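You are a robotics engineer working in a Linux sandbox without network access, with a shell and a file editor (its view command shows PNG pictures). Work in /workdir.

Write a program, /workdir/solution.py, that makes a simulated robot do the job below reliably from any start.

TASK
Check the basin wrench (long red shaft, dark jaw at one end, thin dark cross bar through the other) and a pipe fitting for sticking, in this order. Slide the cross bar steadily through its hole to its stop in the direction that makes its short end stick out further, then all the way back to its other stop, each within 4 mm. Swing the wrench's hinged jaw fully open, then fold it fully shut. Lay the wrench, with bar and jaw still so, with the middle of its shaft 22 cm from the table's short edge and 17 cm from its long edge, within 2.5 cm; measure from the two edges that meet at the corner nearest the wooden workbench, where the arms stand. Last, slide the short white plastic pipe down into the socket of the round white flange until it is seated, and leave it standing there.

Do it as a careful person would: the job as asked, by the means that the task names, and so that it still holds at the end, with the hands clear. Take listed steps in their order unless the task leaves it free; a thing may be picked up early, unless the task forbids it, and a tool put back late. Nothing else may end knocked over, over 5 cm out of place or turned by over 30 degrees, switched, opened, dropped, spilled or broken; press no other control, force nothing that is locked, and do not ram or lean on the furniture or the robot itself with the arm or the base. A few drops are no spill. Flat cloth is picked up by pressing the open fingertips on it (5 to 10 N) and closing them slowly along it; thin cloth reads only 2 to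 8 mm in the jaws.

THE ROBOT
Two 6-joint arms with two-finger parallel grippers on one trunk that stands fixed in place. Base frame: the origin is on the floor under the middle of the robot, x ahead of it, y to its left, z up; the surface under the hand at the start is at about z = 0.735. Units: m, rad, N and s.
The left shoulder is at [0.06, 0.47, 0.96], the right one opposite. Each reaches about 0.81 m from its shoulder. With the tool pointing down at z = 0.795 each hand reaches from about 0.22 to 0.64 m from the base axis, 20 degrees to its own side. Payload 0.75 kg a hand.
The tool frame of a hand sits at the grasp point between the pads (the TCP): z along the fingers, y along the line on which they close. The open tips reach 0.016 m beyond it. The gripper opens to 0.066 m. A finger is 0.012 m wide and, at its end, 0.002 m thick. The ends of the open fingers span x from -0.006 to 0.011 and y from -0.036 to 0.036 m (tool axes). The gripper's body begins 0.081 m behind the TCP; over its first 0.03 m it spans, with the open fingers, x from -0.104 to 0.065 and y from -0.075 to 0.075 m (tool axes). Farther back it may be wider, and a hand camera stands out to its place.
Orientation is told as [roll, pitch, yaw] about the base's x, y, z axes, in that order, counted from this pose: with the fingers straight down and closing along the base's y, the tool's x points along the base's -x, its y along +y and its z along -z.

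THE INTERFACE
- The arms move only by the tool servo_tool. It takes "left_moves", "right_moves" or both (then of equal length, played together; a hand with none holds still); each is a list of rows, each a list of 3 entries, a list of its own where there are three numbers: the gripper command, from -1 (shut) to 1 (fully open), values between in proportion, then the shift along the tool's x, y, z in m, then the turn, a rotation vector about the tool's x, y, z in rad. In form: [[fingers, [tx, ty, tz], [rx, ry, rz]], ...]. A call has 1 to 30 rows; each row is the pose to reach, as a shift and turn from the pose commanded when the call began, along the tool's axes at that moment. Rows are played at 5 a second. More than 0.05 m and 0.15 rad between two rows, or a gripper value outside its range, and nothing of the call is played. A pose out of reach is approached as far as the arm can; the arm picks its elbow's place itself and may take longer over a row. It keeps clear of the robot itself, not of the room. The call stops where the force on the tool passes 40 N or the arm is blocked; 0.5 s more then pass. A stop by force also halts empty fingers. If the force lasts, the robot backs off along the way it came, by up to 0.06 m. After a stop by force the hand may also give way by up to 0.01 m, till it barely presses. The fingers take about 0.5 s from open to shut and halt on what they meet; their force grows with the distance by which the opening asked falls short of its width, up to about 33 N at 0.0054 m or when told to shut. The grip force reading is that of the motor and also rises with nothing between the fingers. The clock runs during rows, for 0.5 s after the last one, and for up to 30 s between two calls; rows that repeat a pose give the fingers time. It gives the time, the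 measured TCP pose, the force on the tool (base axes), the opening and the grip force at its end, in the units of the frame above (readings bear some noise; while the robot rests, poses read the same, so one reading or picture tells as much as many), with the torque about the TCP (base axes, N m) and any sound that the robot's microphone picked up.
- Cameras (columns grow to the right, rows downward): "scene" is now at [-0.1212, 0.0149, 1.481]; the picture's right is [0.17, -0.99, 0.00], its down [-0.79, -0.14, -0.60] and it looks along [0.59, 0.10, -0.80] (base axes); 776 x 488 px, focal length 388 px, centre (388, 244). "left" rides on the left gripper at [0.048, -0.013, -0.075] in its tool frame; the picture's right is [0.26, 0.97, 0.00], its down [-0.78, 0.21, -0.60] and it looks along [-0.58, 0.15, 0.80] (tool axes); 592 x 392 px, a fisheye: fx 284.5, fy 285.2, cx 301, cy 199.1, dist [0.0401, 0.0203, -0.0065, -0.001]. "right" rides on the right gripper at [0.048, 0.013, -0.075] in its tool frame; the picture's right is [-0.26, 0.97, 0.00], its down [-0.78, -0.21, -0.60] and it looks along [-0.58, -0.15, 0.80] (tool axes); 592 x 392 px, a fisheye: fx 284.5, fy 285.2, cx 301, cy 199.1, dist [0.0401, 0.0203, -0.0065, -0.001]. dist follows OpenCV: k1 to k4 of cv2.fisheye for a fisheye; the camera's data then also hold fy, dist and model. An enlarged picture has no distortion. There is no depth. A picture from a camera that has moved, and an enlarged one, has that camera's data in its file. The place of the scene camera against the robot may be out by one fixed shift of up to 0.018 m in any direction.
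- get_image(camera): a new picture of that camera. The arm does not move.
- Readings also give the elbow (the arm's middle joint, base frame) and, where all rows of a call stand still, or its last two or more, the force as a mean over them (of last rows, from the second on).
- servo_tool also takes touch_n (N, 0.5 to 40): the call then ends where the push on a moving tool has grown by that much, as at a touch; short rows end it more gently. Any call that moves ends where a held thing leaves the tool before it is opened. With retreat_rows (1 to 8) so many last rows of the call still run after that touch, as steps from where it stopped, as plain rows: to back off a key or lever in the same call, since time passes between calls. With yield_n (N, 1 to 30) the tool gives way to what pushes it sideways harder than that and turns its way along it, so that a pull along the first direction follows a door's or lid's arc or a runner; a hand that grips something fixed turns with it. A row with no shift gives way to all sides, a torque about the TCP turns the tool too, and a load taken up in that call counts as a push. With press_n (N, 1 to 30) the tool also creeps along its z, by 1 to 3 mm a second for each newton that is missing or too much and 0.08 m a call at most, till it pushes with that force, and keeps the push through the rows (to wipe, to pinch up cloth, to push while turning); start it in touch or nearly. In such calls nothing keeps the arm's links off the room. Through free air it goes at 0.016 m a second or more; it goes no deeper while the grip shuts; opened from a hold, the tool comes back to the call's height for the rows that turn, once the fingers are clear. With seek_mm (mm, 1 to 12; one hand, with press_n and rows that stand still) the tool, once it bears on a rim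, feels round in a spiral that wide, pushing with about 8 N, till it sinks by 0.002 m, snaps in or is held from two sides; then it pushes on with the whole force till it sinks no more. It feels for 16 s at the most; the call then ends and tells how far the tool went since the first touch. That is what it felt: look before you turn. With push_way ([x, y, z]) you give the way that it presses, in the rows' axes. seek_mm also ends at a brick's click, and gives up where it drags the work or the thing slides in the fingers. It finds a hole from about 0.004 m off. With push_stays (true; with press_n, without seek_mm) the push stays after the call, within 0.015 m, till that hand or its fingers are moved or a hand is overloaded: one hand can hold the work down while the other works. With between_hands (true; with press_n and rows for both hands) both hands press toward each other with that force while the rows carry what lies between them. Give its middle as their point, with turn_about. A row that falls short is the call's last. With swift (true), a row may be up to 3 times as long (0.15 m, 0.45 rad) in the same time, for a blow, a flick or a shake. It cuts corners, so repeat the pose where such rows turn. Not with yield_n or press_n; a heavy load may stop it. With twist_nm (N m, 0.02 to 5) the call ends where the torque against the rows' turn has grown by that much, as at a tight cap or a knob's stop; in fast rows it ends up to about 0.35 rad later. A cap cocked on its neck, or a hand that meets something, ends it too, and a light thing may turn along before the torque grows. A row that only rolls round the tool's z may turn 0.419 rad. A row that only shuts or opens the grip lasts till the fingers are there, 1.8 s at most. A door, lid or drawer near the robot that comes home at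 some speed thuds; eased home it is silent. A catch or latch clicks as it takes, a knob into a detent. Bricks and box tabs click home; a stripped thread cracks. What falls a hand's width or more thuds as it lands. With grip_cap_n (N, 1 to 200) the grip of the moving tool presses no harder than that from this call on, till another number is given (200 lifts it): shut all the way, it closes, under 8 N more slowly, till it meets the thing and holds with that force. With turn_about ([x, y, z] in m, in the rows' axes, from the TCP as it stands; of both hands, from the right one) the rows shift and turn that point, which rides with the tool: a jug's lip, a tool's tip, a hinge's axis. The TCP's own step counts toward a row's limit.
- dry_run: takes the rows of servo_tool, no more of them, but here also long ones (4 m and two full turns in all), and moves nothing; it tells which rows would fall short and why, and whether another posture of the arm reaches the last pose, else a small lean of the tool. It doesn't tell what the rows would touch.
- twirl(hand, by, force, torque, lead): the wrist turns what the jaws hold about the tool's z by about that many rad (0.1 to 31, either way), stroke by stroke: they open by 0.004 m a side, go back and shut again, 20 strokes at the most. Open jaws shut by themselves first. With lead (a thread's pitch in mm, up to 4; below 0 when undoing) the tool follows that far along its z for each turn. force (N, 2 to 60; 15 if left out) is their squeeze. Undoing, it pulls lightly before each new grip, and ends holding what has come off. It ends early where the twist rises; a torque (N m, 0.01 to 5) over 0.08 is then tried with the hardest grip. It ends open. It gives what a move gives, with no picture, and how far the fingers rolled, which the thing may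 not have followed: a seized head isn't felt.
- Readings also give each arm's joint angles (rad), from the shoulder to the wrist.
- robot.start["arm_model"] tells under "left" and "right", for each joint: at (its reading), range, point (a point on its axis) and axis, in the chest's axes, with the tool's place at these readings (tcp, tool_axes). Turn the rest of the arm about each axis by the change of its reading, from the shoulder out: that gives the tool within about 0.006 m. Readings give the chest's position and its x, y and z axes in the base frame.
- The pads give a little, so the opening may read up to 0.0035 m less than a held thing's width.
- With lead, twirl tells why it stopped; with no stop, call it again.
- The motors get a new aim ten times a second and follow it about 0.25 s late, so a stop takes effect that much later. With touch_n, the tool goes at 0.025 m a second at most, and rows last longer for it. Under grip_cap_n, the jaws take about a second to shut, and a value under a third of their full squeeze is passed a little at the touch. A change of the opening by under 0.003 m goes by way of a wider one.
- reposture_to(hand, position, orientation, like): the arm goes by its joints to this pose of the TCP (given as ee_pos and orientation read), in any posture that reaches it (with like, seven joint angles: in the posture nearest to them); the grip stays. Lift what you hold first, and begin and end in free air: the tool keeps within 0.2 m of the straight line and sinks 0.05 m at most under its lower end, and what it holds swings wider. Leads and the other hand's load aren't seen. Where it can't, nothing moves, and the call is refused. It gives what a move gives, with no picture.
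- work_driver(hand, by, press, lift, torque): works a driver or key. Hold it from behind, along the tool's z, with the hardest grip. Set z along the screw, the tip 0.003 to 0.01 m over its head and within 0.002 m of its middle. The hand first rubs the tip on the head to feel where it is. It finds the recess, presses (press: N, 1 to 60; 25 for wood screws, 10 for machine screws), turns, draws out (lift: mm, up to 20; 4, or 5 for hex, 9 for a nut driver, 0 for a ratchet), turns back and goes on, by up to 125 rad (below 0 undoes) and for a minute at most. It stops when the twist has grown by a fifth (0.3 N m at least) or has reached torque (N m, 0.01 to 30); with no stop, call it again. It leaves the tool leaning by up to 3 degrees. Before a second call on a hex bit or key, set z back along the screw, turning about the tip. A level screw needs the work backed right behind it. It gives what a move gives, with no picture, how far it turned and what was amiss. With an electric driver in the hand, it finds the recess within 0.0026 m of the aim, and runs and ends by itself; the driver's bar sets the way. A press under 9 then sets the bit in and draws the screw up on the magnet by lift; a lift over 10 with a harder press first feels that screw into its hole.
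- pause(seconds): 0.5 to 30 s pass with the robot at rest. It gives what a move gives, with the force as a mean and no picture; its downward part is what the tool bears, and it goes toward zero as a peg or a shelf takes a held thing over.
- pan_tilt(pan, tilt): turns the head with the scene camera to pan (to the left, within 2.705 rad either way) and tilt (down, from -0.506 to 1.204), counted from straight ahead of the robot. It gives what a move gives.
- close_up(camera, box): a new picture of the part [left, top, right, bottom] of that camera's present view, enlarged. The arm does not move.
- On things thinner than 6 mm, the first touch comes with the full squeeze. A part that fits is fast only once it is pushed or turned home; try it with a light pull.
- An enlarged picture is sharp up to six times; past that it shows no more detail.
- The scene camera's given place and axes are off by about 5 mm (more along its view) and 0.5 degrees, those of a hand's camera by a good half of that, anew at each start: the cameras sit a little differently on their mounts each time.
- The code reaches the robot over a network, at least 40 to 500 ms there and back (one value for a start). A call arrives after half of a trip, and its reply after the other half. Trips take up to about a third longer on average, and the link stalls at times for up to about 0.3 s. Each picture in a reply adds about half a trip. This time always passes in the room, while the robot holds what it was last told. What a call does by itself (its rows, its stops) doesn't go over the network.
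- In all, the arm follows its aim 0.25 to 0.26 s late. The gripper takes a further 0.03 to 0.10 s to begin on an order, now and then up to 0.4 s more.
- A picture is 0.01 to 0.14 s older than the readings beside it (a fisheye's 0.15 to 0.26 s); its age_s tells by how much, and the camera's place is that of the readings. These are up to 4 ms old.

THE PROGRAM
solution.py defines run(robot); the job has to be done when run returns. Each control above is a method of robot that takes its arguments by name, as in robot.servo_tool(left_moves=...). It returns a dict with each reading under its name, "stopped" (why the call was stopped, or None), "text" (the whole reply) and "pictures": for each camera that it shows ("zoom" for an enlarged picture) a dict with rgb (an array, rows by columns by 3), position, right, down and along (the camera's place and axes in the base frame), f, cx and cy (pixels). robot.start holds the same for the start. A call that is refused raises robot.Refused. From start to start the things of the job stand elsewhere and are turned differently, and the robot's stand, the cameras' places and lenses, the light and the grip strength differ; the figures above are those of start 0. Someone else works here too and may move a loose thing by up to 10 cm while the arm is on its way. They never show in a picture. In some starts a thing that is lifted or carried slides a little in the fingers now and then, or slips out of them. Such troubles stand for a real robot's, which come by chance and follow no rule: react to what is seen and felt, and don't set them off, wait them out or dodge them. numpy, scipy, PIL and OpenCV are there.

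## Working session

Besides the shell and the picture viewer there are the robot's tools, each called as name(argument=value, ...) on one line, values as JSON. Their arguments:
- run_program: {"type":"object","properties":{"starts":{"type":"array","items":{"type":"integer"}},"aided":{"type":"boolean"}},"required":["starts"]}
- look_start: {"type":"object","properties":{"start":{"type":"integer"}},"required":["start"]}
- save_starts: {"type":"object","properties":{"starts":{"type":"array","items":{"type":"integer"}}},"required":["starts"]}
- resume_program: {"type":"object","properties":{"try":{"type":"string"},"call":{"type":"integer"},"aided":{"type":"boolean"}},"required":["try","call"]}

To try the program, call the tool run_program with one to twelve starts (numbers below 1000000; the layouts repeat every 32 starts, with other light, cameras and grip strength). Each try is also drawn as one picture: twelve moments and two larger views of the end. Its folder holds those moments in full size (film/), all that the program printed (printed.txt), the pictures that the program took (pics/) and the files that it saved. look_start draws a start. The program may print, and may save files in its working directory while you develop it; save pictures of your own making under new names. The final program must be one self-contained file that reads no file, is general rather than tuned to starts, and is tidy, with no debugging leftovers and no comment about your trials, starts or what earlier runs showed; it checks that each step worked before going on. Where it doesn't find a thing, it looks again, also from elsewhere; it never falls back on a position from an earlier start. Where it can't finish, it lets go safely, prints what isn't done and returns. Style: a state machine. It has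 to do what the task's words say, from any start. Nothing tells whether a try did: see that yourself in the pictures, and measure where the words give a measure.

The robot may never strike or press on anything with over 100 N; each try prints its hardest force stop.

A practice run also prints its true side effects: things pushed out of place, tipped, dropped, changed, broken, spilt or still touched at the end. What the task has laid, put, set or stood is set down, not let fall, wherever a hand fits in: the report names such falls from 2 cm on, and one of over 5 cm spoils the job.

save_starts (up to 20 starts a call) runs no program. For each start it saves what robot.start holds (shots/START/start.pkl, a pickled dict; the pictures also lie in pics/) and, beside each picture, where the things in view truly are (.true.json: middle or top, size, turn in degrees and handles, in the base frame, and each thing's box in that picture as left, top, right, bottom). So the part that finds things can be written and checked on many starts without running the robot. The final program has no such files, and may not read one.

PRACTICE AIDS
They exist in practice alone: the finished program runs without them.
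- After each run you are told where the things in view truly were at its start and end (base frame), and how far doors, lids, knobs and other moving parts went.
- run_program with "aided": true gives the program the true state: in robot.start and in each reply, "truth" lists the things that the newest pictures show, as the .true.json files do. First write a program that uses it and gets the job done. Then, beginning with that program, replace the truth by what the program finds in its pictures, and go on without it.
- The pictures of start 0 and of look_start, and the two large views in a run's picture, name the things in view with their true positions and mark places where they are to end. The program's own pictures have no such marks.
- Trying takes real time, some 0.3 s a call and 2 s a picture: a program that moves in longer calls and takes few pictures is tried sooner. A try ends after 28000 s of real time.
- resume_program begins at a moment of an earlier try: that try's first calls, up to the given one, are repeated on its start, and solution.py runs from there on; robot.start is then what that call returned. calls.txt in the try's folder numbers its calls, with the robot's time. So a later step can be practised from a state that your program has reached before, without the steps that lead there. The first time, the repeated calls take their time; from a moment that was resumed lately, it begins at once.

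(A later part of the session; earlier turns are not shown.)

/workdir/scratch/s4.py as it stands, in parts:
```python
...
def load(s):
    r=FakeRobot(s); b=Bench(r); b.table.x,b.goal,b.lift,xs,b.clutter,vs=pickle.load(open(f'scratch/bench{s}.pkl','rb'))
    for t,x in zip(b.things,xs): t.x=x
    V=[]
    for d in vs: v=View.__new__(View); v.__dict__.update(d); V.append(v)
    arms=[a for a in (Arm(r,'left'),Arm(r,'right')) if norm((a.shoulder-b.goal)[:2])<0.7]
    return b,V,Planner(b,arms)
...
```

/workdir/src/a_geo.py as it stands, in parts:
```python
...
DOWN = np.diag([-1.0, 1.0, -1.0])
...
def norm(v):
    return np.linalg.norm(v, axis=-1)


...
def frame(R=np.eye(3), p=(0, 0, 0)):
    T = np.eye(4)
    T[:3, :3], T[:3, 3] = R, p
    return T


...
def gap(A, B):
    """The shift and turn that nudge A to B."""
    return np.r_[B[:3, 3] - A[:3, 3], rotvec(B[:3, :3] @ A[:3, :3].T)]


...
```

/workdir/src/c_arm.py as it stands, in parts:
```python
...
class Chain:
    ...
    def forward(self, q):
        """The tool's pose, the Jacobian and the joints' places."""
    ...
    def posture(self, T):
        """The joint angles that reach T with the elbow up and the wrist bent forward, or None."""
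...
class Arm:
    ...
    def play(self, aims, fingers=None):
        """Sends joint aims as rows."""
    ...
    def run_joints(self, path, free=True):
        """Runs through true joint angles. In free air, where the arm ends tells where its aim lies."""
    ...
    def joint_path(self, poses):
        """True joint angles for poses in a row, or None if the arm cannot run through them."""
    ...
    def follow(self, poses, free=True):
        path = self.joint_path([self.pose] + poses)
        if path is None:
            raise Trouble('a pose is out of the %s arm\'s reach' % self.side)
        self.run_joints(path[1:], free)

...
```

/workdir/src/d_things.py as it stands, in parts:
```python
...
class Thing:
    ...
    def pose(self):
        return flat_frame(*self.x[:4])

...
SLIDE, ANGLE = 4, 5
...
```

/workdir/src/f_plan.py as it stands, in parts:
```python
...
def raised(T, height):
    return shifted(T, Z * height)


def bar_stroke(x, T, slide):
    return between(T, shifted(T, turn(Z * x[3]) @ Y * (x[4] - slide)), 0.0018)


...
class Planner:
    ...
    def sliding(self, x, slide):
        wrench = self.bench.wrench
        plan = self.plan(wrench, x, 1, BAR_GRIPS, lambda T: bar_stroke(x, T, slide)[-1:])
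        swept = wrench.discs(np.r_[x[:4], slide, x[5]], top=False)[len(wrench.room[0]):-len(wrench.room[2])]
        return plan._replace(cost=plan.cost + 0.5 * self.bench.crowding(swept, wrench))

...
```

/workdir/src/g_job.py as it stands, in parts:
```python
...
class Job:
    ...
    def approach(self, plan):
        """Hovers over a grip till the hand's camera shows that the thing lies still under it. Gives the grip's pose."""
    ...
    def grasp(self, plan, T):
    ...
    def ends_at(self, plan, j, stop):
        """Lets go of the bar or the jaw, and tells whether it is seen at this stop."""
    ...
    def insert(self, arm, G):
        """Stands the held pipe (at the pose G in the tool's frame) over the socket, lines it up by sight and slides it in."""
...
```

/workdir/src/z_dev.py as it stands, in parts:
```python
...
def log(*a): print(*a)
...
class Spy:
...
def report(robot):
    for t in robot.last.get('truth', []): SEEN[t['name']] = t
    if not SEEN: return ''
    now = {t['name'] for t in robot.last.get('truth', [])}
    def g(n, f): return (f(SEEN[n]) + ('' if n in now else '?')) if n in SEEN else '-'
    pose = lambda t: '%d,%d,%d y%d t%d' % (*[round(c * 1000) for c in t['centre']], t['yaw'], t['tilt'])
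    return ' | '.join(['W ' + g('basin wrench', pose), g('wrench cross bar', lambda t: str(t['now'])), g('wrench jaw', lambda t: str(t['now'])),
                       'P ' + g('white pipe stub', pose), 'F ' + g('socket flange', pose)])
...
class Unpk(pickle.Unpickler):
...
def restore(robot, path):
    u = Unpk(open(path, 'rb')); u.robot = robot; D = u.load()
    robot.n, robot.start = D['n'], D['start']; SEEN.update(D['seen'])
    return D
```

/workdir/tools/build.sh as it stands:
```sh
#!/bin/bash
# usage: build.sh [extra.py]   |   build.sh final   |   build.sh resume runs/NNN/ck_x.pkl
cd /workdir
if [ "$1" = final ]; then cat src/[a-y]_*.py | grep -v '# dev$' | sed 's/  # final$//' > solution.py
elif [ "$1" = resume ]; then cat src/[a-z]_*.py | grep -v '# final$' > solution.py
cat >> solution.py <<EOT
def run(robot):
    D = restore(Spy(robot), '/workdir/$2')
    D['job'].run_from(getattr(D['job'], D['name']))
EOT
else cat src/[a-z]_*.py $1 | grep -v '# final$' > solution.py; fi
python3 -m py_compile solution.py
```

```bash
cd /workdir; cat > tools/sum.sh <<'EOF'
#!/bin/bash
for d in "$@"; do for r in /workdir/runs/$d*; do echo "#### $(basename $r)"; grep -E "^(==|Trouble|plan|room|berth|Not|The job|Traceback|.*Error)" $r/printed.txt | grep -v -E "^== (set_up|calibrate|recover)" | cut -c1-${W:-130}; done; done
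EOF
chmod +x tools/sum.sh; tools/sum.sh 022_start0 022_start9
```

```text
#### 022_start0
== survey W 373,48,745 y46 t0 | 0.008 | 0.2 | P 425,-33,746 y-32 t0 | F 511,26,751 y-45 t0
== slide_bar_out W 373,48,745 y46 t0 | 0.008 | 0.2 | P 425,-33,746 y-32 t0 | F 511,26,751 y-45 t0
plan basin wrench 1 0.0 right [59. 43. 86.  0. 52. 96.]
== slide_bar_out W 376,41,745 y49 t0 | 0.0219 | 0.4 | P 425,-33,746 y-32 t0 | F 511,26,751 y-45 t0
plan basin wrench 1 0.0 right [56. 42. 87.  0. 51. 90.]
== slide_bar_out W 380,38,745 y51 t0 | 0.0243 | 0.3 | P 425,-33,746 y-32 t0 | F 511,26,751 y-45 t0
plan basin wrench 1 0.0 right [ 56.  42.  87.  -0.  51. -92.]
== slide_bar_out W 382,35,745 y53 t0 | 0.0284 | 0.6 | P 425,-33,746 y-32 t0 | F 511,26,751 y-45 t0
plan basin wrench 1 0.0 right [53. 42. 87.  0. 51. 84.]
== slide_bar_back W 385,33,745 y54 t0 | 0.0294 | 0.7 | P 425,-33,746 y-32 t0 | F 511,26,751 y-45 t0
plan basin wrench 1 0.0 right [53. 42. 86.  0. 51. 81.]
== slide_bar_back W 383,35,745 y54 t0 | 0.0041 | 0.2 | P 425,-33,746 y-32 t0 | F 511,26,751 y-45 t0
plan basin wrench 1 0.0 right [56. 42. 87.  0. 51. 86.]
== swing_jaw W 383,37,745 y53 t0 | 0.0006 | 1.0 | P 425,-33,746 y-32 t0 | F 511,26,751 y-45 t0
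plan basin wrench 2 0.15 left [38. 52. 66.  0. 62.  2.]
== lay_wrench W 382,36,745 y53 t0 | 0.0006 | -0.0 | P 425,-33,746 y-32 t0 | F 511,26,751 y-45 t0
berth 1.5 [0. 0.] 122.0
plan white pipe 0 0.38 left [ 58.  54.  69. -23.  34.  43.]
plan basin wrench 0 0.2 left [ 52.  51.  69.  -0.  60. -75.]
== check_wrench W 419,38,745 y120 t0 | 0.0007 | -0.0 | P 498,-32,745 y-45 t53 | F 514,30,751 y-45 t0
== survey W 419,38,745 y120 t0 | 0.0007 | -0.0 | P 498,-32,745 y-45 t53 | F 514,30,751 y-45 t0
== slide_bar_back W 419,38,745 y120 t0 | 0.0007 | -0.0 | P 498,-32,745 y-45 t53 | F 514,30,751 y-45 t0
room 6.38 0.9 [ 0.43693832  0.08615391  0.744       1.50654165  0.00043424 -0.02039865]
plan basin wrench 0 0.15 left [ 49.  48.  77.   4.  42. -13.]
Trouble: the left arm was stopped: stopped in row 14 (left hand): the force on the tool passed its limit at 40 N (the readings are
== survey W 418,36,745 y121 t0 | 0.0005 | 0.1 | P 498,-32,745 y-45 t53 | F 514,30,751 y-45 t0
== slide_bar_back W 418,36,745 y121 t0 | 0.0005 | 0.1 | P 498,-32,745 y-45 t53 | F 514,30,751 y-45 t0
room 5.7 1.1 [ 0.41633537  0.10388236  0.744       1.51360174  0.0007306  -0.02462191]
plan basin wrench 0 0.27 left [50. 53. 64. -0. 63. -9.]
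Trouble: the left arm was stopped: stopped in row 11 (left hand): the force on the tool passed its limit at 40 N (the readings are
== survey W 419,34,745 y120 t0 | 0.0005 | 0.1 | P 498,-32,745 y-45 t53 | F 514,30,751 y-45 t0
== slide_bar_back W 419,34,745 y120 t0 | 0.0005 | 0.1 | P 498,-32,745 y-45 t53 | F 514,30,751 y-45 t0
room 4.54 1.08 [ 0.41722686  0.10228316  0.744       1.50746625  0.00022419 -0.03262857]
plan basin wrench 0 0.28 left [ 50.  52.  68.   3.  46. -12.]
plan basin wrench 1 0.56 right [  53.   57.   57.   -8.   61. -126.]
== lay_wrench W 422,93,745 y86 t0 | 0.0005 | 0.2 | P 498,-32,745 y-45 t53 | F 514,30,751 y-45 t0
berth 1.17 [0. 4.] 109.0
plan basin wrench 0 0.12 left [ 44.  46.  80.   0.  54. 130.]
== check_wrench W 414,45,745 y109 t0 | 0.0005 | 0.2 | P 498,-32,745 y-45 t53 | F 514,30,751 y-45 t0
== survey W 414,45,745 y109 t0 | 0.0005 | 0.2 | P 498,-32,745 y-45 t53 | F 514,30,751 y-45 t0
== seat_pipe W 414,45,745 y109 t0 | 0.0005 | 0.2 | P 498,-32,745 y-45 t53 | F 514,30,751 y-45 t0
plan white pipe 0 1.64 left [47. 60. 55. 12. 33. -4.]
Trouble: the fingers came down on something
== survey W 414,45,745 y109 t0 | 0.0005 | 0.2 | P 498,-32,745 y-45 t53 | F 514,30,751 y-45 t0
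== seat_pipe W 414,45,745 y109 t0 | 0.0005 | 0.2 | P 498,-32,745 y-45 t53 | F 514,30,751 y-45 t0
plan white pipe 0 1.86 left [ 52.  58.  61. -21.  33.  20.]
Trouble: the pipe missed the socket
== survey W 414,45,745 y109 t0 | 0.0005 | 0.2 | P 496,-32,745 y-45 t54 | F 514,29,751 y-45 t0
== seat_pipe W 414,45,745 y109 t0 | 0.0005 | 0.2 | P 496,-32,745 y-45 t54 | F 514,29,751 y-45 t0
plan white pipe 0 2.29 left [47. 60. 56. 11. 33. -3.]
Trouble: the pipe missed the socket
== survey W 414,45,745 y109 t0 | 0.0005 | 0.2 | P 495,-34,745 y-45 t54 | F 515,29,751 y-45 t0
== seat_pipe W 414,45,745 y109 t0 | 0.0005 | 0.2 | P 495,-34,745 y-45 t54 | F 515,29,751 y-45 t0
plan white pipe 0 2.81 left [47. 60. 55. 12. 33. -3.]
== check_all W 414,45,745 y109 t0 | 0.0005 | 0.2 | P 516,28,796 y-119 t90 | F 516,29,751 y-45 t0
The job is done.
#### 022_start9
== survey W 390,75,745 y46 t0 | 0.008 | 0.2 | P 387,-86,746 y-31 t0 | F 495,-28,751 y36 t0
== slide_bar_out W 390,75,745 y46 t0 | 0.008 | 0.2 | P 387,-86,746 y-31 t0 | F 495,-28,751 y36 t0
room 8.23 0.35 [0.38928371 0.13630731 0.744      1.0036695  0.00738054 0.01134466]
plan basin wrench 0 0.01 left [49. 48. 75.  0. 57. 96.]
Trouble: the fingers came down on something
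== survey W 390,75,745 y46 t0 | 0.008 | 0.2 | P 387,-86,746 y-31 t0 | F 495,-28,751 y36 t0
== slide_bar_out W 390,75,745 y46 t0 | 0.008 | 0.2 | P 387,-86,746 y-31 t0 | F 495,-28,751 y36 t0
room 7.56 0.35 [0.38930796 0.13632796 0.744      1.00373283 0.00738848 0.01064936]
plan basin wrench 0 0.01 left [ 50.  48.  75.  -0.  57. -83.]
plan basin wrench 1 0.18 left [  58.   47.   78.   -6.   48. -145.]
== slide_bar_back W 396,131,745 y59 t0 | 0.0299 | 0.7 | P 387,-86,746 y-31 t0 | F 495,-28,751 y36 t0
plan basin wrench 1 0.2 left [  57.   52.   68.   -6.   53. -145.]
== slide_bar_back W 384,143,745 y53 t0 | 0.0246 | 0.4 | P 387,-86,746 y-31 t0 | F 495,-28,751 y36 t0
plan basin wrench 1 0.42 left [  57.   51.   69.   -0.   60. -154.]
== swing_jaw W 381,145,745 y52 t0 | -0.0 | 0.2 | P 387,-86,746 y-31 t0 | F 495,-28,751 y36 t0
plan basin wrench 2 0.0 left [ 27.  44.  84.  -0.  53. -10.]
== lay_wrench W 378,147,745 y51 t0 | 0.0 | -0.0 | P 387,-86,746 y-31 t0 | F 495,-28,751 y36 t0
berth 1.15 [ 0. -8.] 16.0
plan basin wrench 0 0.31 left [ 54.  41.  91. -17.  53. -63.]
== check_wrench W 411,30,745 y16 t0 | 0.001 | -0.0 | P 387,-86,746 y-31 t0 | F 495,-28,751 y36 t0
Trouble: the wrench is unclear
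== survey W 411,30,745 y16 t0 | 0.001 | -0.0 | P 387,-86,746 y-31 t0 | F 495,-28,751 y36 t0
== lay_wrench W 411,30,745 y16 t0 | 0.001 | -0.0 | P 387,-86,746 y-31 t0 | F 495,-28,751 y36 t0
berth 0.35 [0. 0.] 16.0
plan basin wrench 0 0.32 left [ 58.  53.  66. -16.  58. -97.]
== check_wrench W 412,36,745 y16 t0 | 0.0022 | 0.2 | P 387,-86,746 y-31 t0 | F 495,-28,751 y36 t0
== survey W 412,36,745 y16 t0 | 0.0022 | 0.2 | P 387,-86,746 y-31 t0 | F 495,-28,751 y36 t0
== seat_pipe W 412,36,745 y16 t0 | 0.0022 | 0.2 | P 387,-86,746 y-31 t0 | F 495,-28,751 y36 t0
plan white pipe 0 0.27 right [ 58.  47.  79. -24.  56. 102.]
Trouble: the flange is not where it was
== survey W 412,36,745 y16 t0 | 0.0022 | 0.2 | P 389,-86,746 y-32 t0 | F 495,-28,751 y36 t0
== seat_pipe W 412,36,745 y16 t0 | 0.0022 | 0.2 | P 389,-86,746 y-32 t0 | F 495,-28,751 y36 t0
plan white pipe 0 0.32 right [  43.   51.   71.   21.   65. -116.]
Trouble: the right arm was stopped: stopped in row 13 (right hand): the force on the tool passed its limit at 40 N (the readings a
== survey W 412,36,745 y16 t0 | 0.0022 | 0.2 | P 391,-84,746 y-31 t0 | F 498,-21,751 y36 t0
== seat_pipe W 412,36,745 y16 t0 | 0.0022 | 0.2 | P 391,-84,746 y-31 t0 | F 498,-21,751 y36 t0
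plan white pipe 0 0.46 right [ 62.  50.  77. -37.  60. 113.]
Trouble: the pipe missed the socket
== survey W 412,36,745 y16 t0 | 0.0022 | 0.2 | P 392,-81,746 y-31 t0 | F 496,-22,751 y36 t0
== seat_pipe W 412,36,745 y16 t0 | 0.0022 | 0.2 | P 392,-81,746 y-31 t0 | F 496,-22,751 y36 t0
plan white pipe 0 0.67 right [ 56.  44.  86. -29.  44. 108.]
Trouble: the right arm was stopped: stopped in row 14 (right hand): the force on the tool passed its limit at 40 N (the readings a
== survey W 412,36,745 y16 t0 | 0.0022 | 0.2 | P 393,-80,746 y-31 t0 | F 498,-16,751 y37 t0
== seat_pipe W 412,36,745 y16 t0 | 0.0022 | 0.2 | P 393,-80,746 y-31 t0 | F 498,-16,751 y37 t0
plan white pipe 0 0.68 right [  40.   48.   76.   26.   57. -125.]
== check_all W 412,36,745 y16 t0 | 0.0022 | 0.2 | P 498,-15,796 y103 t90 | F 498,-15,751 y37 t0
The job is done.
```

```bash
cd /workdir; grep -E "^(==|Trouble|plan|   down|   held|   stroke|   parts|   set|   carried)" runs/022_start0/printed.txt | sed -n '/slide_bar_out/,/plan white pipe 0 1.64/p' | cut -c1-135 | sed 's/| P.*//' | head -120
```

```text
== slide_bar_out W 373,48,745 y46 t0 | 0.008 | 0.2 
plan basin wrench 1 0.0 right [59. 43. 86.  0. 52. 96.]
   parts [0.35, 0.78, 0.0] [  0.1   0.1   0.    1.8   0.3 100. ] slide 7.3 jaw 0.8
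   down [-1.   0.7  1.   5.1  1.9 -3.5]
   down [-0.1  0.4 -0.2 -2.9  4.1 -3.4]
   down [-0.5 -1.6 -0.6  0.4 -0.6  2.2]
   held 0.0088 [-0.5 -1.9 -1.  -1.3  0.5  2.1] W 372,47,745 y46 t0 | 0.0081 | 0.5 
   stroke [-1.  -0.  -0.8 -1.9 -1.6  5.6] 0.0087 W 376,42,745 y49 t1 | 0.0219 | 0.4 
   parts [0.35, 0.78, 0.0] [  0.1   0.1   0.    1.6   0.3 100. ] slide 20.6 jaw 0.8
== slide_bar_out W 376,41,745 y49 t0 | 0.0219 | 0.4 
plan basin wrench 1 0.0 right [56. 42. 87.  0. 51. 90.]
   parts [0.36, 0.81, 0.0] [  0.1   0.1   0.    1.6   0.3 100. ] slide 20.6 jaw 0.8
   down [ 0.6 -0.6  0.6 -0.9 -2.4  1.5]
   down [-1.1 -0.2 -1.4 -3.1  2.5 -4.7]
   down [ 0.2 -0.3 -0.6 -0.9  0.3 -4.6]
   held 0.0092 [ 0.2 -0.5 -1.  -0.9  0.2 -4.6] W 377,42,745 y49 t0 | 0.0218 | 0.3 
   stroke [-1.4  2.  -0.2  7.  -1.1  0.2] 0.0091 W 380,38,745 y51 t1 | 0.0242 | 0.3 
   parts [0.35, 0.8, 0.0] [  0.1   0.1   0.    1.6   0.3 100. ] slide 22.8 jaw 0.8
== slide_bar_out W 380,38,745 y51 t0 | 0.0243 | 0.3 
plan basin wrench 1 0.0 right [ 56.  42.  87.  -0.  51. -92.]
   parts [0.41, 0.86, 0.66] [ 0.2  0.1  0.   1.5  0.4 66.1] slide 23.1 jaw 50.1
   down [ 0.9  0.5  0.3 -3.1 -1.1  1.7]
   down [-0.4 -0.7 -1.  -1.2  1.2 -5.7]
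   down [-0.4  0.8  0.6  4.5  3.  -4.5]
   held 0.0091 [-0.1  1.8  0.6  4.5  3.2 -4.3] W 381,39,745 y51 t0 | 0.0239 | 0.6 
   stroke [-1.4  2.1  0.8  6.4 -6.2  0.4] 0.009 W 382,36,745 y53 t0 | 0.0283 | 0.6 
   parts [0.44, 0.87, 0.43] [ 0.2  0.1  0.   1.5  0.4 54.6] slide 27.2 jaw 54.0
== slide_bar_out W 382,35,745 y53 t0 | 0.0284 | 0.6 
plan basin wrench 1 0.0 right [53. 42. 87.  0. 51. 84.]
   parts [0.33, 0.76, 0.0] [  0.1   0.1   0.    1.6   0.3 100. ] slide 26.9 jaw 0.8
   down [-1.4  1.4  0.6  2.1  6.2  3.5]
   down [ 0.6  0.2  0.1  0.2 -1.6  3.3]
   down [-0.6 -0.9 -1.3 -0.9  1.2  0.1]
   held 0.0091 [-0.4 -0.8 -1.7  0.1  1.8 -7.9] W 382,35,745 y53 t1 | 0.0286 | 0.8 
   stroke [-0.9  0.8  0.7 -4.9  0.2  4.5] 0.009 W 384,33,746 y54 t2 | 0.0294 | 0.7 
   parts [0.33, 0.79, 0.0] [  0.1   0.1   0.    1.6   0.3 100. ] slide 28.0 jaw 0.8
== slide_bar_back W 385,33,745 y54 t0 | 0.0294 | 0.7 
plan basin wrench 1 0.0 right [53. 42. 86.  0. 51. 81.]
   parts [0.32, 0.78, 0.0] [  0.1   0.1   0.    1.7   0.3 100. ] slide 27.8 jaw 0.8
   down [-1.8 -0.3 -0.8 -1.6  4.3 -3.7]
   down [-0.1  0.7  0.2  1.  -2.1  3.4]
   down [-0.5  0.9  0.3 -0.9  1.4 -0.5]
   held 0.0089 [ 0.5  1.4  0.1  7.8  3.8 -7.5] W 386,35,745 y55 t0 | 0.0291 | 0.2 
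   stroke [ 2.1 -2.1  0.4 -0.7 -1.9 -9.6] 0.0089 W 383,35,745 y54 t1 | 0.0041 | 0.2 
   parts [0.33, 0.81, 0.0] [  0.1   0.1   0.    1.7   0.3 100. ] slide 3.8 jaw 0.8
== slide_bar_back W 383,35,745 y54 t0 | 0.0041 | 0.2 
plan basin wrench 1 0.0 right [56. 42. 87.  0. 51. 86.]
   parts [0.31, 0.83, 0.0] [  0.1   0.1   0.    1.7   0.3 100. ] slide 3.6 jaw 0.8
   down [ 0.1  1.6  1.1  1.4  4.7 -5.3]
   down [-0.2 -1.7 -0.4 -2.1 -0.5  0.1]
   down [ 1.   0.   0.4 -5.1  0.5 -0.4]
   held 0.009 [ 0.7  1.4  0.3  0.3  2.3 -0.4] W 384,36,745 y54 t0 | 0.0035 | 1.0 
   stroke [ 2.8 -1.   0.7 -2.1 -6.6 -8.5] 0.009 W 383,37,745 y53 t1 | 0.0006 | 1.0 
   parts [0.34, 0.86, 0.0] [  0.1   0.1   0.    1.8   0.3 100. ] slide 0.0 jaw 0.8
== swing_jaw W 383,37,745 y53 t0 | 0.0006 | 1.0 
plan basin wrench 2 0.15 left [38. 52. 66.  0. 62.  2.]
   parts [0.41, 0.0, 0.78] [ 0.2  0.2  0.   2.  10.   8.1] slide 0.0 jaw 1.1
   down [ 0.5  0.1  0.8 -1.4 -1.3  1.3]
   down [-0.3  0.6 -0.1 -1.6 -1.2  0.9]
   down [-0.5  0.1 -0.1 -0.5  0.5  0.6]
   held 0.0265 [ 0.3 -0.3 -0.4 -1.7 -1.1  0.6] W 382,37,745 y53 t0 | 0.0006 | 0.3 
   stroke 0.0265 W 385,34,745 y55 t0 | 0.0006 | 60.0 
   parts [0.52, 0.0, 0.7] [ 0.5  0.3  0.   4.5 10.  14. ] slide 0.0 jaw 58.8
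   stroke 0.0262 W 382,36,745 y53 t0 | 0.0006 | -0.0 
   parts [0.45, 0.0, 0.73] [ 0.2  0.2  0.   1.8 10.   9.8] slide 0.0 jaw 0.3
== lay_wrench W 382,36,745 y53 t0 | 0.0006 | -0.0 
plan white pipe 0 0.38 left [ 58.  54.  69. -23.  34.  43.]
   down [ 0.4 -1.3  1.  -5.2  2.4  0.6]
   down [-0.1  0.7 -1.3 -4.6 -0.6 -1.6]
   down [ 1.6 -0.1  0.9  1.4 -4.7  2.6]
   held 0.0199 [ 1.6 -1.1  1.3 -0.9 -3.4  4.1] W 382,36,745 y53 t0 | 0.0006 | -0.0 
   carried 0.012 0.0199 W 382,36,745 y53 t0 | 0.0006 | -0.0 
   set [ 0.7 -0.7 -0.5  3.2  0.9 -3.1] W 382,36,745 y53 t0 | 0.0006 | -0.0 
plan basin wrench 0 0.2 left [ 52.  51.  69.  -0.  60. -75.]
   parts [0.38, 0.73, 0.0] [  0.2   0.2   0.    1.6   0.4 100. ] slide -0.1 jaw 0.3
   down [ 0.3 -0.9  1.6  0.2 -0.2 -2. ]
   down [ 0.4 -0.1 -0.4 -1.7 -2.6  2.5]
   down [-0.2 -0.1  0.1  0.3  2.3  0.1]
   held 0.0169 [-0.2 -0.9  0.1 -5.8  4.4  0.1] W 382,36,745 y53 t0 | 0.0007 | 0.0 
   carried 0.044 0.0169 W 413,46,768 y121 t3 | 0.0007 | -0.0 
   set [ 2.2 -1.1  1.8 -6.5 -9.8 -9.4] W 419,38,747 y121 t0 | 0.0007 | 0.0 
   parts [0.38, 0.57, 0.97] [ 0.2  0.3  0.   1.4  0.4 12.5] slide 0.2 jaw 2.4
== check_wrench W 419,38,745 y120 t0 | 0.0007 | -0.0 
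   parts [0.48, 0.6, 0.0] [  0.2   0.3   0.    1.8   0.9 100. ] slide 4.4 jaw 2.4
   parts [0.4, 0.61, 0.58] [ 0.2  0.2  0.   1.5  0.5 15.1] slide -1.7 jaw 2.7
   parts [0.57, 0.92, 0.6] [0.1 0.1 0.  1.1 0.4 7.6] slide 0.2 jaw -1.5
== survey W 419,38,745 y120 t0 | 0.0007 | -0.0 
   parts [0.56, 0.94, 0.65] [0.1 0.1 0.  1.1 0.3 7.3] slide 0.4 jaw -1.2
== slide_bar_back W 419,38,745 y120 t0 | 0.0007 | -0.0 
plan basin wrench 0 0.15 left [ 49.  48.  77.   4.  42. -13.]
   parts [0.36, 0.59, 0.0] [  0.2   0.4   0.    1.9   0.4 100. ] slide -0.2 jaw -1.2
   down [-0.2  0.3 -0.1  3.8  3.3  1.1]
   down [-0.2  0.2 -0.5  3.  -1.  -6.3]
   down [-1.2  1.2 -1.1  6.3  6.8 -1. ]
   held 0.0168 [-0.3  0.9 -1.2  1.3  1.4  1.5] W 419,38,745 y120 t0 | 0.0005 | -0.0 
Trouble: the left arm was stopped: stopped in row 14 (left hand): the force on the tool passed its limit at 40 N (the readings are from
== recover W 409,50,745 y119 t1 | 0.0005 | 0.2 
== survey W 418,36,745 y121 t0 | 0.0005 | 0.1 
   parts [0.55, 0.92, 0.6] [0.1 0.1 0.  1.1 0.3 7.8] slide 0.7 jaw -1.4
== slide_bar_back W 418,36,745 y121 t0 | 0.0005 | 0.1 
plan basin wrench 0 0.27 left [50. 53. 64. -0. 63. -9.]
   parts [0.37, 0.56, 0.84] [ 0.2  0.3  0.   1.2  0.4 12.9] slide 1.0 jaw -1.5
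   down [ 1.2 -0.5  0.4 -0.3 -4.6  0.5]
   down [-2.1 -0.1 -1.8  6.9  8.5 -4.9]
   down [-0.9  0.9 -0.6  8.9  1.4 -2. ]
   held 0.0165 [ 0.6  0.2 -0.9  1.7 -4.2  1.8] W 419,36,745 y121 t0 | 0.0005 | 0.1 
Trouble: the left arm was stopped: stopped in row 11 (left hand): the force on the tool passed its limit at 40 N (the readings are from
== recover W 411,45,747 y121 t1 | 0.0005 | 0.1 
== survey W 419,34,745 y120 t0 | 0.0005 | 0.1 
   parts [0.58, 0.82, 0.57] [0.1 0.1 0.  1.1 0.4 7.8] slide 0.2 jaw -1.9
== slide_bar_back W 419,34,745 y120 t0 | 0.0005 | 0.1 
plan basin wrench 0 0.28 left [ 50.  52.  68.   3.  46. -12.]
   parts [0.39, 0.64, 0.0] [  0.2   0.3   0.    2.    0.4 100. ] slide 0.9 jaw -1.9
   down [ 0.1  0.1 -0.3  1.6  1.3  1.6]
   down [ 0.2  0.4  0.8  3.  -1.   0.2]
   down [-0.5  1.1 -1.2  4.9  1.6  1.5]
   held 0.0167 [-0.1  0.4 -1.3  1.6 -2.7  2. ] W 419,34,745 y120 t0 | 0.0005 | 0.1 
   carried 0.012 0.0167 W 417,98,745 y86 t1 | 0.0005 | 0.1 
   set [ 2.  -1.   4.7 -8.1 -9.6  1.9] W 424,95,749 y86 t1 | 0.0005 | 0.1 
   parts [0.4, 0.88, 0.0] [  0.1   0.3   0.    2.3   0.5 100. ] slide 1.4 jaw -1.9
```

```bash
cd /workdir; cat > scratch/m1.py <<'EOF'
import sys; sys.path.insert(0,'tools')
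from dev import *
import re
def chains(run):
    ck = sorted(glob.glob(f'/workdir/runs/{run}*/ck_*'))[0]
    u = Unpk(open(ck,'rb')); u.robot=None; D=u.load()
    return {a.side:a for a in D['job'].arms}
def trace(run):
    out=[]
    for l in open(glob.glob(f'/workdir/runs/{run}*')[0]+'/trace.txt'):
        m=re.match(r'(\d+) servo_tool \{.*?\} t=([\d.]+) (\w+) p=(\[.*?\]) o=(\[.*?\]) F=(\[.*?\]) T=(\[.*?\]) w=([\d.-]+)',l)
        if m: out.append((int(m[1]),m[3],*[np.array(eval(m[i])) for i in (4,5,6,7)],float(m[8]),'stopped' in l))
    return out
if __name__=='__main__':
    run=sys.argv[1]; A=chains(run)
    lo,hi=int(sys.argv[2]),int(sys.argv[3])
    last={}
    for n,side,p,o,F,Tq,w,st in trace(run):
        T=frame(Rotation.from_euler('xyz',o).as_matrix()@DOWN,p); q=A[side].chain.posture(T); J=A[side].chain.forward(q)[1]
        tau=J.T@np.r_[F,Tq]
        if lo<=n<=hi: print(n,side[0],np.degrees(q).round().astype(int),'dq',(np.degrees(q-last.get(side,q))).round(1),'tau',tau.round(2),'F',F.round(),int(norm(F)),'z',p[2],'w',w,'STOP' if st else '')
        last[side]=q
EOF
grep -n "stopped" runs/022_start0/trace.txt | cut -c1-60; python3 scratch/m1.py 022_start0 186 240 | cut -c1-200
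```

```text
205:205 servo_tool {} t=471.6 left p=[0.41, 0.0433, 0.7546] 
226:226 servo_tool {} t=515.9 left p=[0.402, 0.0516, 0.7524]
186 l [ 47  23 100   1  54   0] dq [ -4.6 -18.   31.   -0.6  -4.4  40.4] tau [ 0.51 -0.34 -5.91  0.22 -3.55 -0.02] F [ 13. -15.  -4.] 19 z 0.8485 w 0.0657 
188 l [-18 -20 112   2  85 -18] dq [-64.5 -42.8  12.2   0.8  31.2 -18.1] tau [ 0.4  -0.23 -4.58  0.34 -3.19  0.01] F [14.  2.  4.] 14 z 1.0492 w 0.0657 
197 l [ 49  42  77   4  45 -12] dq [ 67.   61.8 -35.5   2.5 -40.3   6.2] tau [-0.06  1.15  5.9  -0.24  4.05 -0.09] F [-13.  16.   4.] 20 z 0.8058 w 0.0657 
199 l [ 49  42  77   4  45 -12] dq [ 0.   0.1 -0.3  0.1 -0.2 -0. ] tau [-0.15  1.31  5.58 -0.22  3.34 -0.04] F [-13.  16.   2.] 20 z 0.8065 w 0.0296 
200 l [ 50  45  76   4  43 -11] dq [ 0.4  2.5 -0.5  0.1 -2.3  0.4] tau [-0.46  0.09  4.2  -0.27  3.12 -0.04] F [-10.  13.   5.] 16 z 0.7866 w 0.0296 
201 l [ 50  46  76   5  42 -11] dq [ 0.   1.2  0.1  0.1 -0.7 -0. ] tau [ 0.02 -3.67 -3.24  0.15 -1.    0.06] F [ 4. -4.  5.] 7 z 0.7755 w 0.0296 
202 l [ 50  47  76   5  40 -12] dq [ 0.   1.1  0.2  0.  -1.5 -0.5] tau [-0.43 -3.32 -2.22 -0.09 -0.36 -0.02] F [ 2. -1.  6.] 6 z 0.7652 w 0.0296 
203 l [ 50  48  76   5  40 -12] dq [-0.   1.2 -0.1  0.3 -0.7  0.1] tau [-0.16 -2.89 -0.08 -0.11  0.97 -0.04] F [-3.  4.  8.] 9 z 0.7545 w 0.0299 
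204 l [ 50  48  76   5  39 -12] dq [-0.  -0.1  0.2 -0.1 -0.6  0.1] tau [ 0.04 -6.01 -5.44 -0.08 -1.73 -0.15] F [ 6. -8.  8.] 12 z 0.7545 w 0.0168 
205 l [ 49  48  76   5  44 -13] dq [-0.1 -0.3 -0.2 -0.1  5.1 -1.1] tau [-0.06  1.85  2.92 -0.13  1.2  -0.08] F [-5.  7. -1.] 8 z 0.7546 w 0.0167 STOP
206 l [ 50  48  76   5  40 -11] dq [ 0.2  0.1 -0.1 -0.1 -4.7  1.6] tau [-0.17  1.94  3.68 -0.26  2.29 -0.09] F [-6.  8.  1.] 9 z 0.7577 w 0.0167 
207 l [ 50  48  76   5  39 -12] dq [-0.   0.2  0.   0.2 -0.3 -0.3] tau [ 0.58  0.21  0.92  0.02  0.91 -0.04] F [-2.  1.  1.] 2 z 0.7563 w 0.0167 
208 l [ 50  48  76   5  39 -12] dq [-0.1 -0.   0.1  0.5 -0.3 -0.5] tau [ 1.04 -0.07  1.24  0.09  1.13 -0.09] F [-4.  2.  2.] 5 z 0.7566 w 0.0314 
209 l [ 50  41  76   5  45 -11] dq [ 0.  -6.6 -0.6 -0.6  5.8  0.7] tau [ 0.05  5.33  3.27 -0.06  0.51 -0.01] F [ -1.   1. -10.] 9 z 0.82 w 0.0314 
210 l [ 50  41  75   5  45 -11] dq [-0.  -0.1 -0.3  0.1  0.6 -0.1] tau [ 0.71  4.92  3.2   0.    0.59 -0.03] F [-2.  1. -9.] 9 z 0.8216 w 0.0655 
211 l [-18 -19 112   2  85 -18] dq [-67.5 -60.8  36.9  -3.2  39.8  -6.8] tau [ 0.03 -0.4  -5.06  0.1  -3.32  0.02] F [14.  4.  5.] 15 z 1.0486 w 0.0655 
218 l [50 48 63  1 66 -9] dq [ 67.9  68.  -49.1  -0.8 -19.3   9.4] tau [-0.76  2.52  7.17 -0.19  4.88  0.02] F [-16.  21.   2.] 26 z 0.8045 w 0.0655 
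220 l [50 49 63  1 66 -9] dq [ 0.   0.2 -0.4  0.1  0.2  0. ] tau [-0.05 -0.87  1.26 -0.12  1.66  0.01] F [-4.  5.  4.] 7 z 0.8044 w 0.0296 
221 l [50 50 64  2 63 -9] dq [ 0.3  1.8  1.3  0.6 -2.8  0.2] tau [-0.66 -3.64 -2.97 -0.25 -0.77 -0.03] F [ 4. -4.  6.] 7 z 0.7814 w 0.0296 
222 l [50 52 63  1 62 -8] dq [ 0.1  1.3 -0.7 -0.6 -0.9  0.3] tau [-0.61  1.22  5.46 -0.14  4.29  0.01] F [-12.  16.   5.] 20 z 0.7722 w 0.0296 
223 l [51 53 63  1 62 -9] dq [ 0.1  1.3 -0.1  0.3 -0.5 -0.3] tau [-0.02 -3.3  -2.05 -0.08 -0.14 -0.  ] F [ 2. -2.  6.] 6 z 0.7599 w 0.0296 
224 l [50 54 63  1 61 -8] dq [-0.   0.8  0.2 -0.4 -1.2  0.3] tau [ 0.13 -1.63  0.59  0.12  1.37  0.05] F [-4.  4.  6.] 7 z 0.7511 w 0.0296 
225 l [50 54 64  1 60 -8] dq [-0.1 -0.   0.1  0.  -0.6  0.1] tau [ 0.45 -3.53 -1.92  0.26  0.01  0.03] F [ 0. -2.  6.] 6 z 0.7509 w 0.0165 
226 l [50 54 64  1 64 -8] dq [ 0.  -0.2  0.   0.   3.5  0. ] tau [-0.33  2.17  2.41 -0.08  1.21 -0.06] F [-3.  5. -2.] 5 z 0.7524 w 0.0165 STOP
227 l [50 54 64  1 61 -8] dq [-0.   0.   0.1  0.4 -3.  -0.3] tau [ 0.02  3.08  4.82 -0.17  3.08 -0.02] F [-8. 10.  0.] 13 z 0.752 w 0.0165 
228 l [50 54 64  1 60 -9] dq [-0.  -0.   0.1 -0.2 -1.  -0.3] tau [0.   4.43 6.77 0.08 4.16 0.09] F [-12.  14.  -0.] 18 z 0.7521 w 0.0165 
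229 l [50 54 63  1 60 -9] dq [ 0.   0.1 -0.7 -0.2  0.1  0. ] tau [-0.26  3.36  5.79 -0.07  3.31  0.02] F [-11.  15.   0.] 18 z 0.7549 w 0.0315 
230 l [50 47 62  1 66 -9] dq [ 0.  -6.3 -1.   0.   6.   0.1] tau [ 0.19  4.97  3.08  0.09  0.29 -0.  ] F [-2.  2. -9.] 9 z 0.8199 w 0.0315 
231 l [50 47 62  1 66 -9] dq [-0.  -0.1 -0.1 -0.   0.  -0.1] tau [-0.09  2.81 -0.5  -0.   -1.47 -0.  ] F [ 6. -7. -7.] 11 z 0.8215 w 0.0658 
232 l [-18 -20 113   2  85 -19] dq [-68.3 -67.2  50.9   1.   18.9  -9.8] tau [ 0.34 -0.06 -4.6   0.45 -3.31  0.01] F [14.  3.  4.] 15 z 1.0477 w 0.0658 
239 l [ 49  47  67   4  50 -11] dq [ 67.4  66.9 -45.4   2.4 -34.7   7.4] tau [-0.04  2.04  6.63 -0.27  4.68 -0.08] F [-14.  18.   3.] 23 z 0.8061 w 0.0658 
```

```bash
cd /workdir; cat > scratch/m2.py <<'EOF'
import sys; sys.path.insert(0,'tools'); sys.path.insert(0,'scratch')
from m1 import *
for run in ('022_start25','022_start0','022_start9'):
    A=chains(run)
    for r in pickle.load(open(glob.glob(f'runs/{run}/log.pkl')[0],'rb')):
        if r['kind']=='move' and 0.015<r['width']<0.018:
            c=A[r['side']].chain
            print(run[4:],r['side'][0],np.degrees(r['q']).round().astype(int),'way',r['way'].astype(int),'err',((r['q']-r['path'][-1])*1000).round(),'mm',(gap(c.pose(r['path'][-1]),c.pose(r['q']))[:3]*1000).round(1),'moved',(gap(c.pose(r['q0']),c.pose(r['path'][-1]))[:3]*1000).round(),r['free'])
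EOF
python3 scratch/m2.py; python3 - <<'EOF'
import json
for t in json.load(open('/workdir/shots/0/pics/000_scene.true.json')) if __import__('os').path.exists('/workdir/shots/0/pics/000_scene.true.json') else []:
    if 'wrench' in t['name'] or 'pipe' in t['name'] or 'flange' in t['name']: print(t)
EOF
```

```text
start25 l [ 50  49  64   0  65 101] way [ 1  1 -1  0  1  1] err [ 1. 13.  4. -2.  4. -1.] mm [-2.9  3.  -8.3] moved [ 39. -68.  44.] True
start25 l [ 50  53  64   1  62 100] way [-1  1  1  1 -1  0] err [-3.  9. -1.  3. 12. -3.] mm [-1.6  3.4 -4.4] moved [  3.  -3. -30.] True
start25 l [ 50  53  64   0  60 101] way [ 1  1  1 -1 -1  1] err [ 3. -3. -3. -6. -7. -1.] mm [ 1.4 -2.8  2.4] moved [ 2. -3. -3.] False
start0 l [50 50 66  1 64 -8] way [-1  1 -1 -1  1  1] err [-1. 41. -6. -4. 10. -2.] mm [ -3.8   6.3 -20.5] moved [15.  4. 44.] True
start0 l [50 50 67  2 59 -8] way [ 0  1  1  1 -1  1] err [ -1. -25.   9.   7.  -8.   5.] mm [ 1.7 -3.1 11.3] moved [  4.  -6. -17.] True
start0 l [50 52 67  1 58 -9] way [ 1  1 -1 -1 -1 -1] err [-1. -6.  0. -4. -5. -8.] mm [ 2.2 -1.1  3.4] moved [ -2.   3. -19.] False
start0 l [ 50  48  76   5  40 -11] way [ 1  1  0  1 -1  1] err [ 2. -3. -2. -2.  7. 10.] mm [-0.6 -0.5  2. ] moved [ 10. -12.   1.] True
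start0 l [ 50  48  76   5  39 -12] way [-1  1  1  1 -1 -1] err [ 1. -1. -1.  1.  2.  5.] mm [-0.5 -0.7  0.6] moved [ 1.  0. -2.] False
start0 l [50 54 64  1 61 -8] way [ 0  0  0  1 -1 -1] err [0. 1. 2. 3. 4. 0.] mm [-1.5  0.8 -0.9] moved [ 7. -9.  0.] True
start0 l [50 54 64  1 60 -9] way [ 0  1 -1 -1 -1  0] err [ -0.  -2.   3.  -1. -12.  -5.] mm [ 1.3 -1.2  0.3] moved [ 2. -1. -0.] False
start0 l [ 44  46  81  16  44 -59] way [-1 -1  1  1  1 -1] err [ 4. 21. -1. -4.  4.  7.] mm [ -4.7   2.3 -11.4] moved [-8. 60. 12.] True
start0 l [ 44  45  81  16  43 -60] way [-1 -1  0  1 -1 -1] err [-1.  3.  2. -0.  0.  4.] mm [-0.5  1.5 -2.4] moved [ 5. -2.  5.] True
start0 l [ 44  45  81  17  42 -60] way [ 1  1 -1  1 -1 -1] err [ -1. -13.   3.  -1.  -2.   1.] mm [ 2.  -1.   6.3] moved [ 1. -1. -5.] False
start0 l [ 49  50  71   1  57 158] way [ 1  1 -1  1  1  1] err [-0.  7. 14. -1. -9. -2.] mm [-2.7  3.7 -7.5] moved [-16. -49.  12.] True
start0 l [ 49  50  70   1  58 158] way [ 0  1 -1  1 -1  1] err [  0.   8. -15.  -2.   6.  -2.] mm [ 1.7 -1.9 -0.1] moved [ 3. -4.  2.] True
start0 l [ 49  50  71   1  57 158] way [ 0  1  1  1 -1  1] err [ 3. -5.  4.  1.  2.  1.] mm [-1.7 -0.3  1.5] moved [-2.  2. -7.] False
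start9 l [ 45  40  90   2  51 -77] way [-1 -1  1 -1 -1  1] err [ 1. 18.  5.  0.  3. -1.] mm [-4.7  4.1 -9.5] moved [-0. 60. 12.] True
start9 l [ 45  40  90   2  50 -77] way [ 0 -1 -1  0 -1  1] err [ 0. -0.  0.  1. -3.  2.] mm [ 0.3 -0.4  0.1] moved [ 5. -4.  3.] True
start9 l [ 45  40  89   2  49 -77] way [ 0  1  0  0 -1 -1] err [  0. -13.  -1.  -5.   1.   4.] mm [ 2.5 -1.5  6.5] moved [-0.  1. -8.] False
start9 l [ 58  50  65 -13  63 -98] way [ 1  1 -1  1  1 -1] err [  0.  24. -16.   7.  20.   9.] mm [-2.4  2.  -9. ] moved [  24. -103.   44.] True
start9 l [ 58  52  66 -14  58 -97] way [ 0  1  1 -1 -1  1] err [ 1.  1. -4. -3.  1. -4.] mm [ 0.4 -1.1  0.6] moved [  3.  -2. -29.] True
start9 l [ 58  53  67 -14  57 -97] way [-1  1  1  1 -1  1] err [ 2. -3. -0. -4. -0. -3.] mm [ 0.3 -1.   2.1] moved [-0.  1. -8.] False
start9 l [ 57  51  69 -14  57 -98] way [-1 -1  1 -1 -1 -1] err [ 2. 22. -4.  2.  5. -1.] mm [ -3.4   2.8 -11. ] moved [-2. 11. 12.] True
start9 l [ 57  50  70 -14  56 -97] way [-1 -1  1 -1 -1  1] err [ -2.  -2.  14.   4. -11.   2.] mm [-1.3  2.3 -3. ] moved [ 3. -3.  5.] True
start9 l [ 57  51  70 -14  56 -97] way [ 1  1 -1 -1 -1  1] err [  1. -11.   1.  -1.  -2.   6.] mm [ 1.1 -2.2  5.8] moved [ 1. -2. -5.] FalseTraceback (most recent call last):
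  File "<stdin>", line 3, in <module>
TypeError: string indices must be integers, not 'str'
```

```bash
cd /workdir; ls runs/022_start0/ck* | head -30 | xargs -n1 basename | tr '\n' ' '; cat > scratch/e1.py <<'EOF'
def run(robot):
    D = restore(Spy(robot), '/workdir/runs/022_start0/' + sorted(f for f in os.listdir('/workdir/runs/022_start0') if 'slide_bar_out' in f)[0])
    job = D['job']; wrench = job.wrench; R = job.robot
    for press, beyond in ((0.012, 0.035), (0.012, -0.005), (0.006, 0.035), (0.006, -0.005), (0.0, 0.035), (0.02, -0.005)):
        job.planner.tried.clear()
        plan = job.planner.sliding(wrench.x, beyond); arm = plan.arm
        T = job.approach(plan); job.grasp(plan, T)
        s = arm.side
        print('PRESS', press, R.last[s + '_force'])
        for d in np.arange(0.003, press + 0.001, 0.003):
            arm.follow([raised(T, -0.003)], free=False) if False else None
        if press:
            q = arm.joint_path([raised(T, -press)])[0] - arm.joint_path([T])[0]
            arm.play([arm.aim + q * k for k in (0.33, 0.66, 1, 1)])
            print('  pressed', R.last[s + '_force'], (gap(T, arm.pose) * 1000).round(1))
        path = np.array(arm.joint_path(bar_stroke(wrench.x, T, beyond)))
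        lags = arm.lags
        if press: arm.lags = lambda x, q=q: lags(x) + q
        arm.run_joints(path, False)
        if press: del arm.lags
        print('  STROKE', R.last[s + '_force'], (gap(bar_stroke(wrench.x, T, beyond)[-1], arm.pose) * 1000).round(1), report(R))
        if press: arm.play([arm.aim - q] * 2)
        job.ends_at(plan, SLIDE, 0.03 if beyond > 0 else 0)
        print('  AFTER', report(R))
EOF
tools/build.sh scratch/e1.py
```

```text
ck_050_survey.pkl ck_056_slide_bar_out.pkl ck_069_slide_bar_out.pkl ck_082_slide_bar_out.pkl ck_096_slide_bar_out.pkl ck_110_slide_bar_back.pkl ck_123_slide_bar_back.pkl ck_136_swing_jaw.pkl ck_152_lay_wrench.pkl ck_183_check_wrench.pkl ck_189_survey.pkl ck_196_slide_bar_back.pkl ck_210_survey.pkl ck_217_slide_bar_back.pkl ck_231_survey.pkl ck_238_slide_bar_back.pkl ck_268_lay_wrench.pkl ck_285_check_wrench.pkl ck_292_survey.pkl ck_298_seat_pipe.pkl ck_307_survey.pkl ck_314_seat_pipe.pkl ck_342_descent.pkl ck_350_survey.pkl ck_357_seat_pipe.pkl ck_386_descent.pkl ck_395_survey.pkl ck_402_seat_pipe.pkl ck_428_descent.pkl ck_435_check_all.pkl 
```

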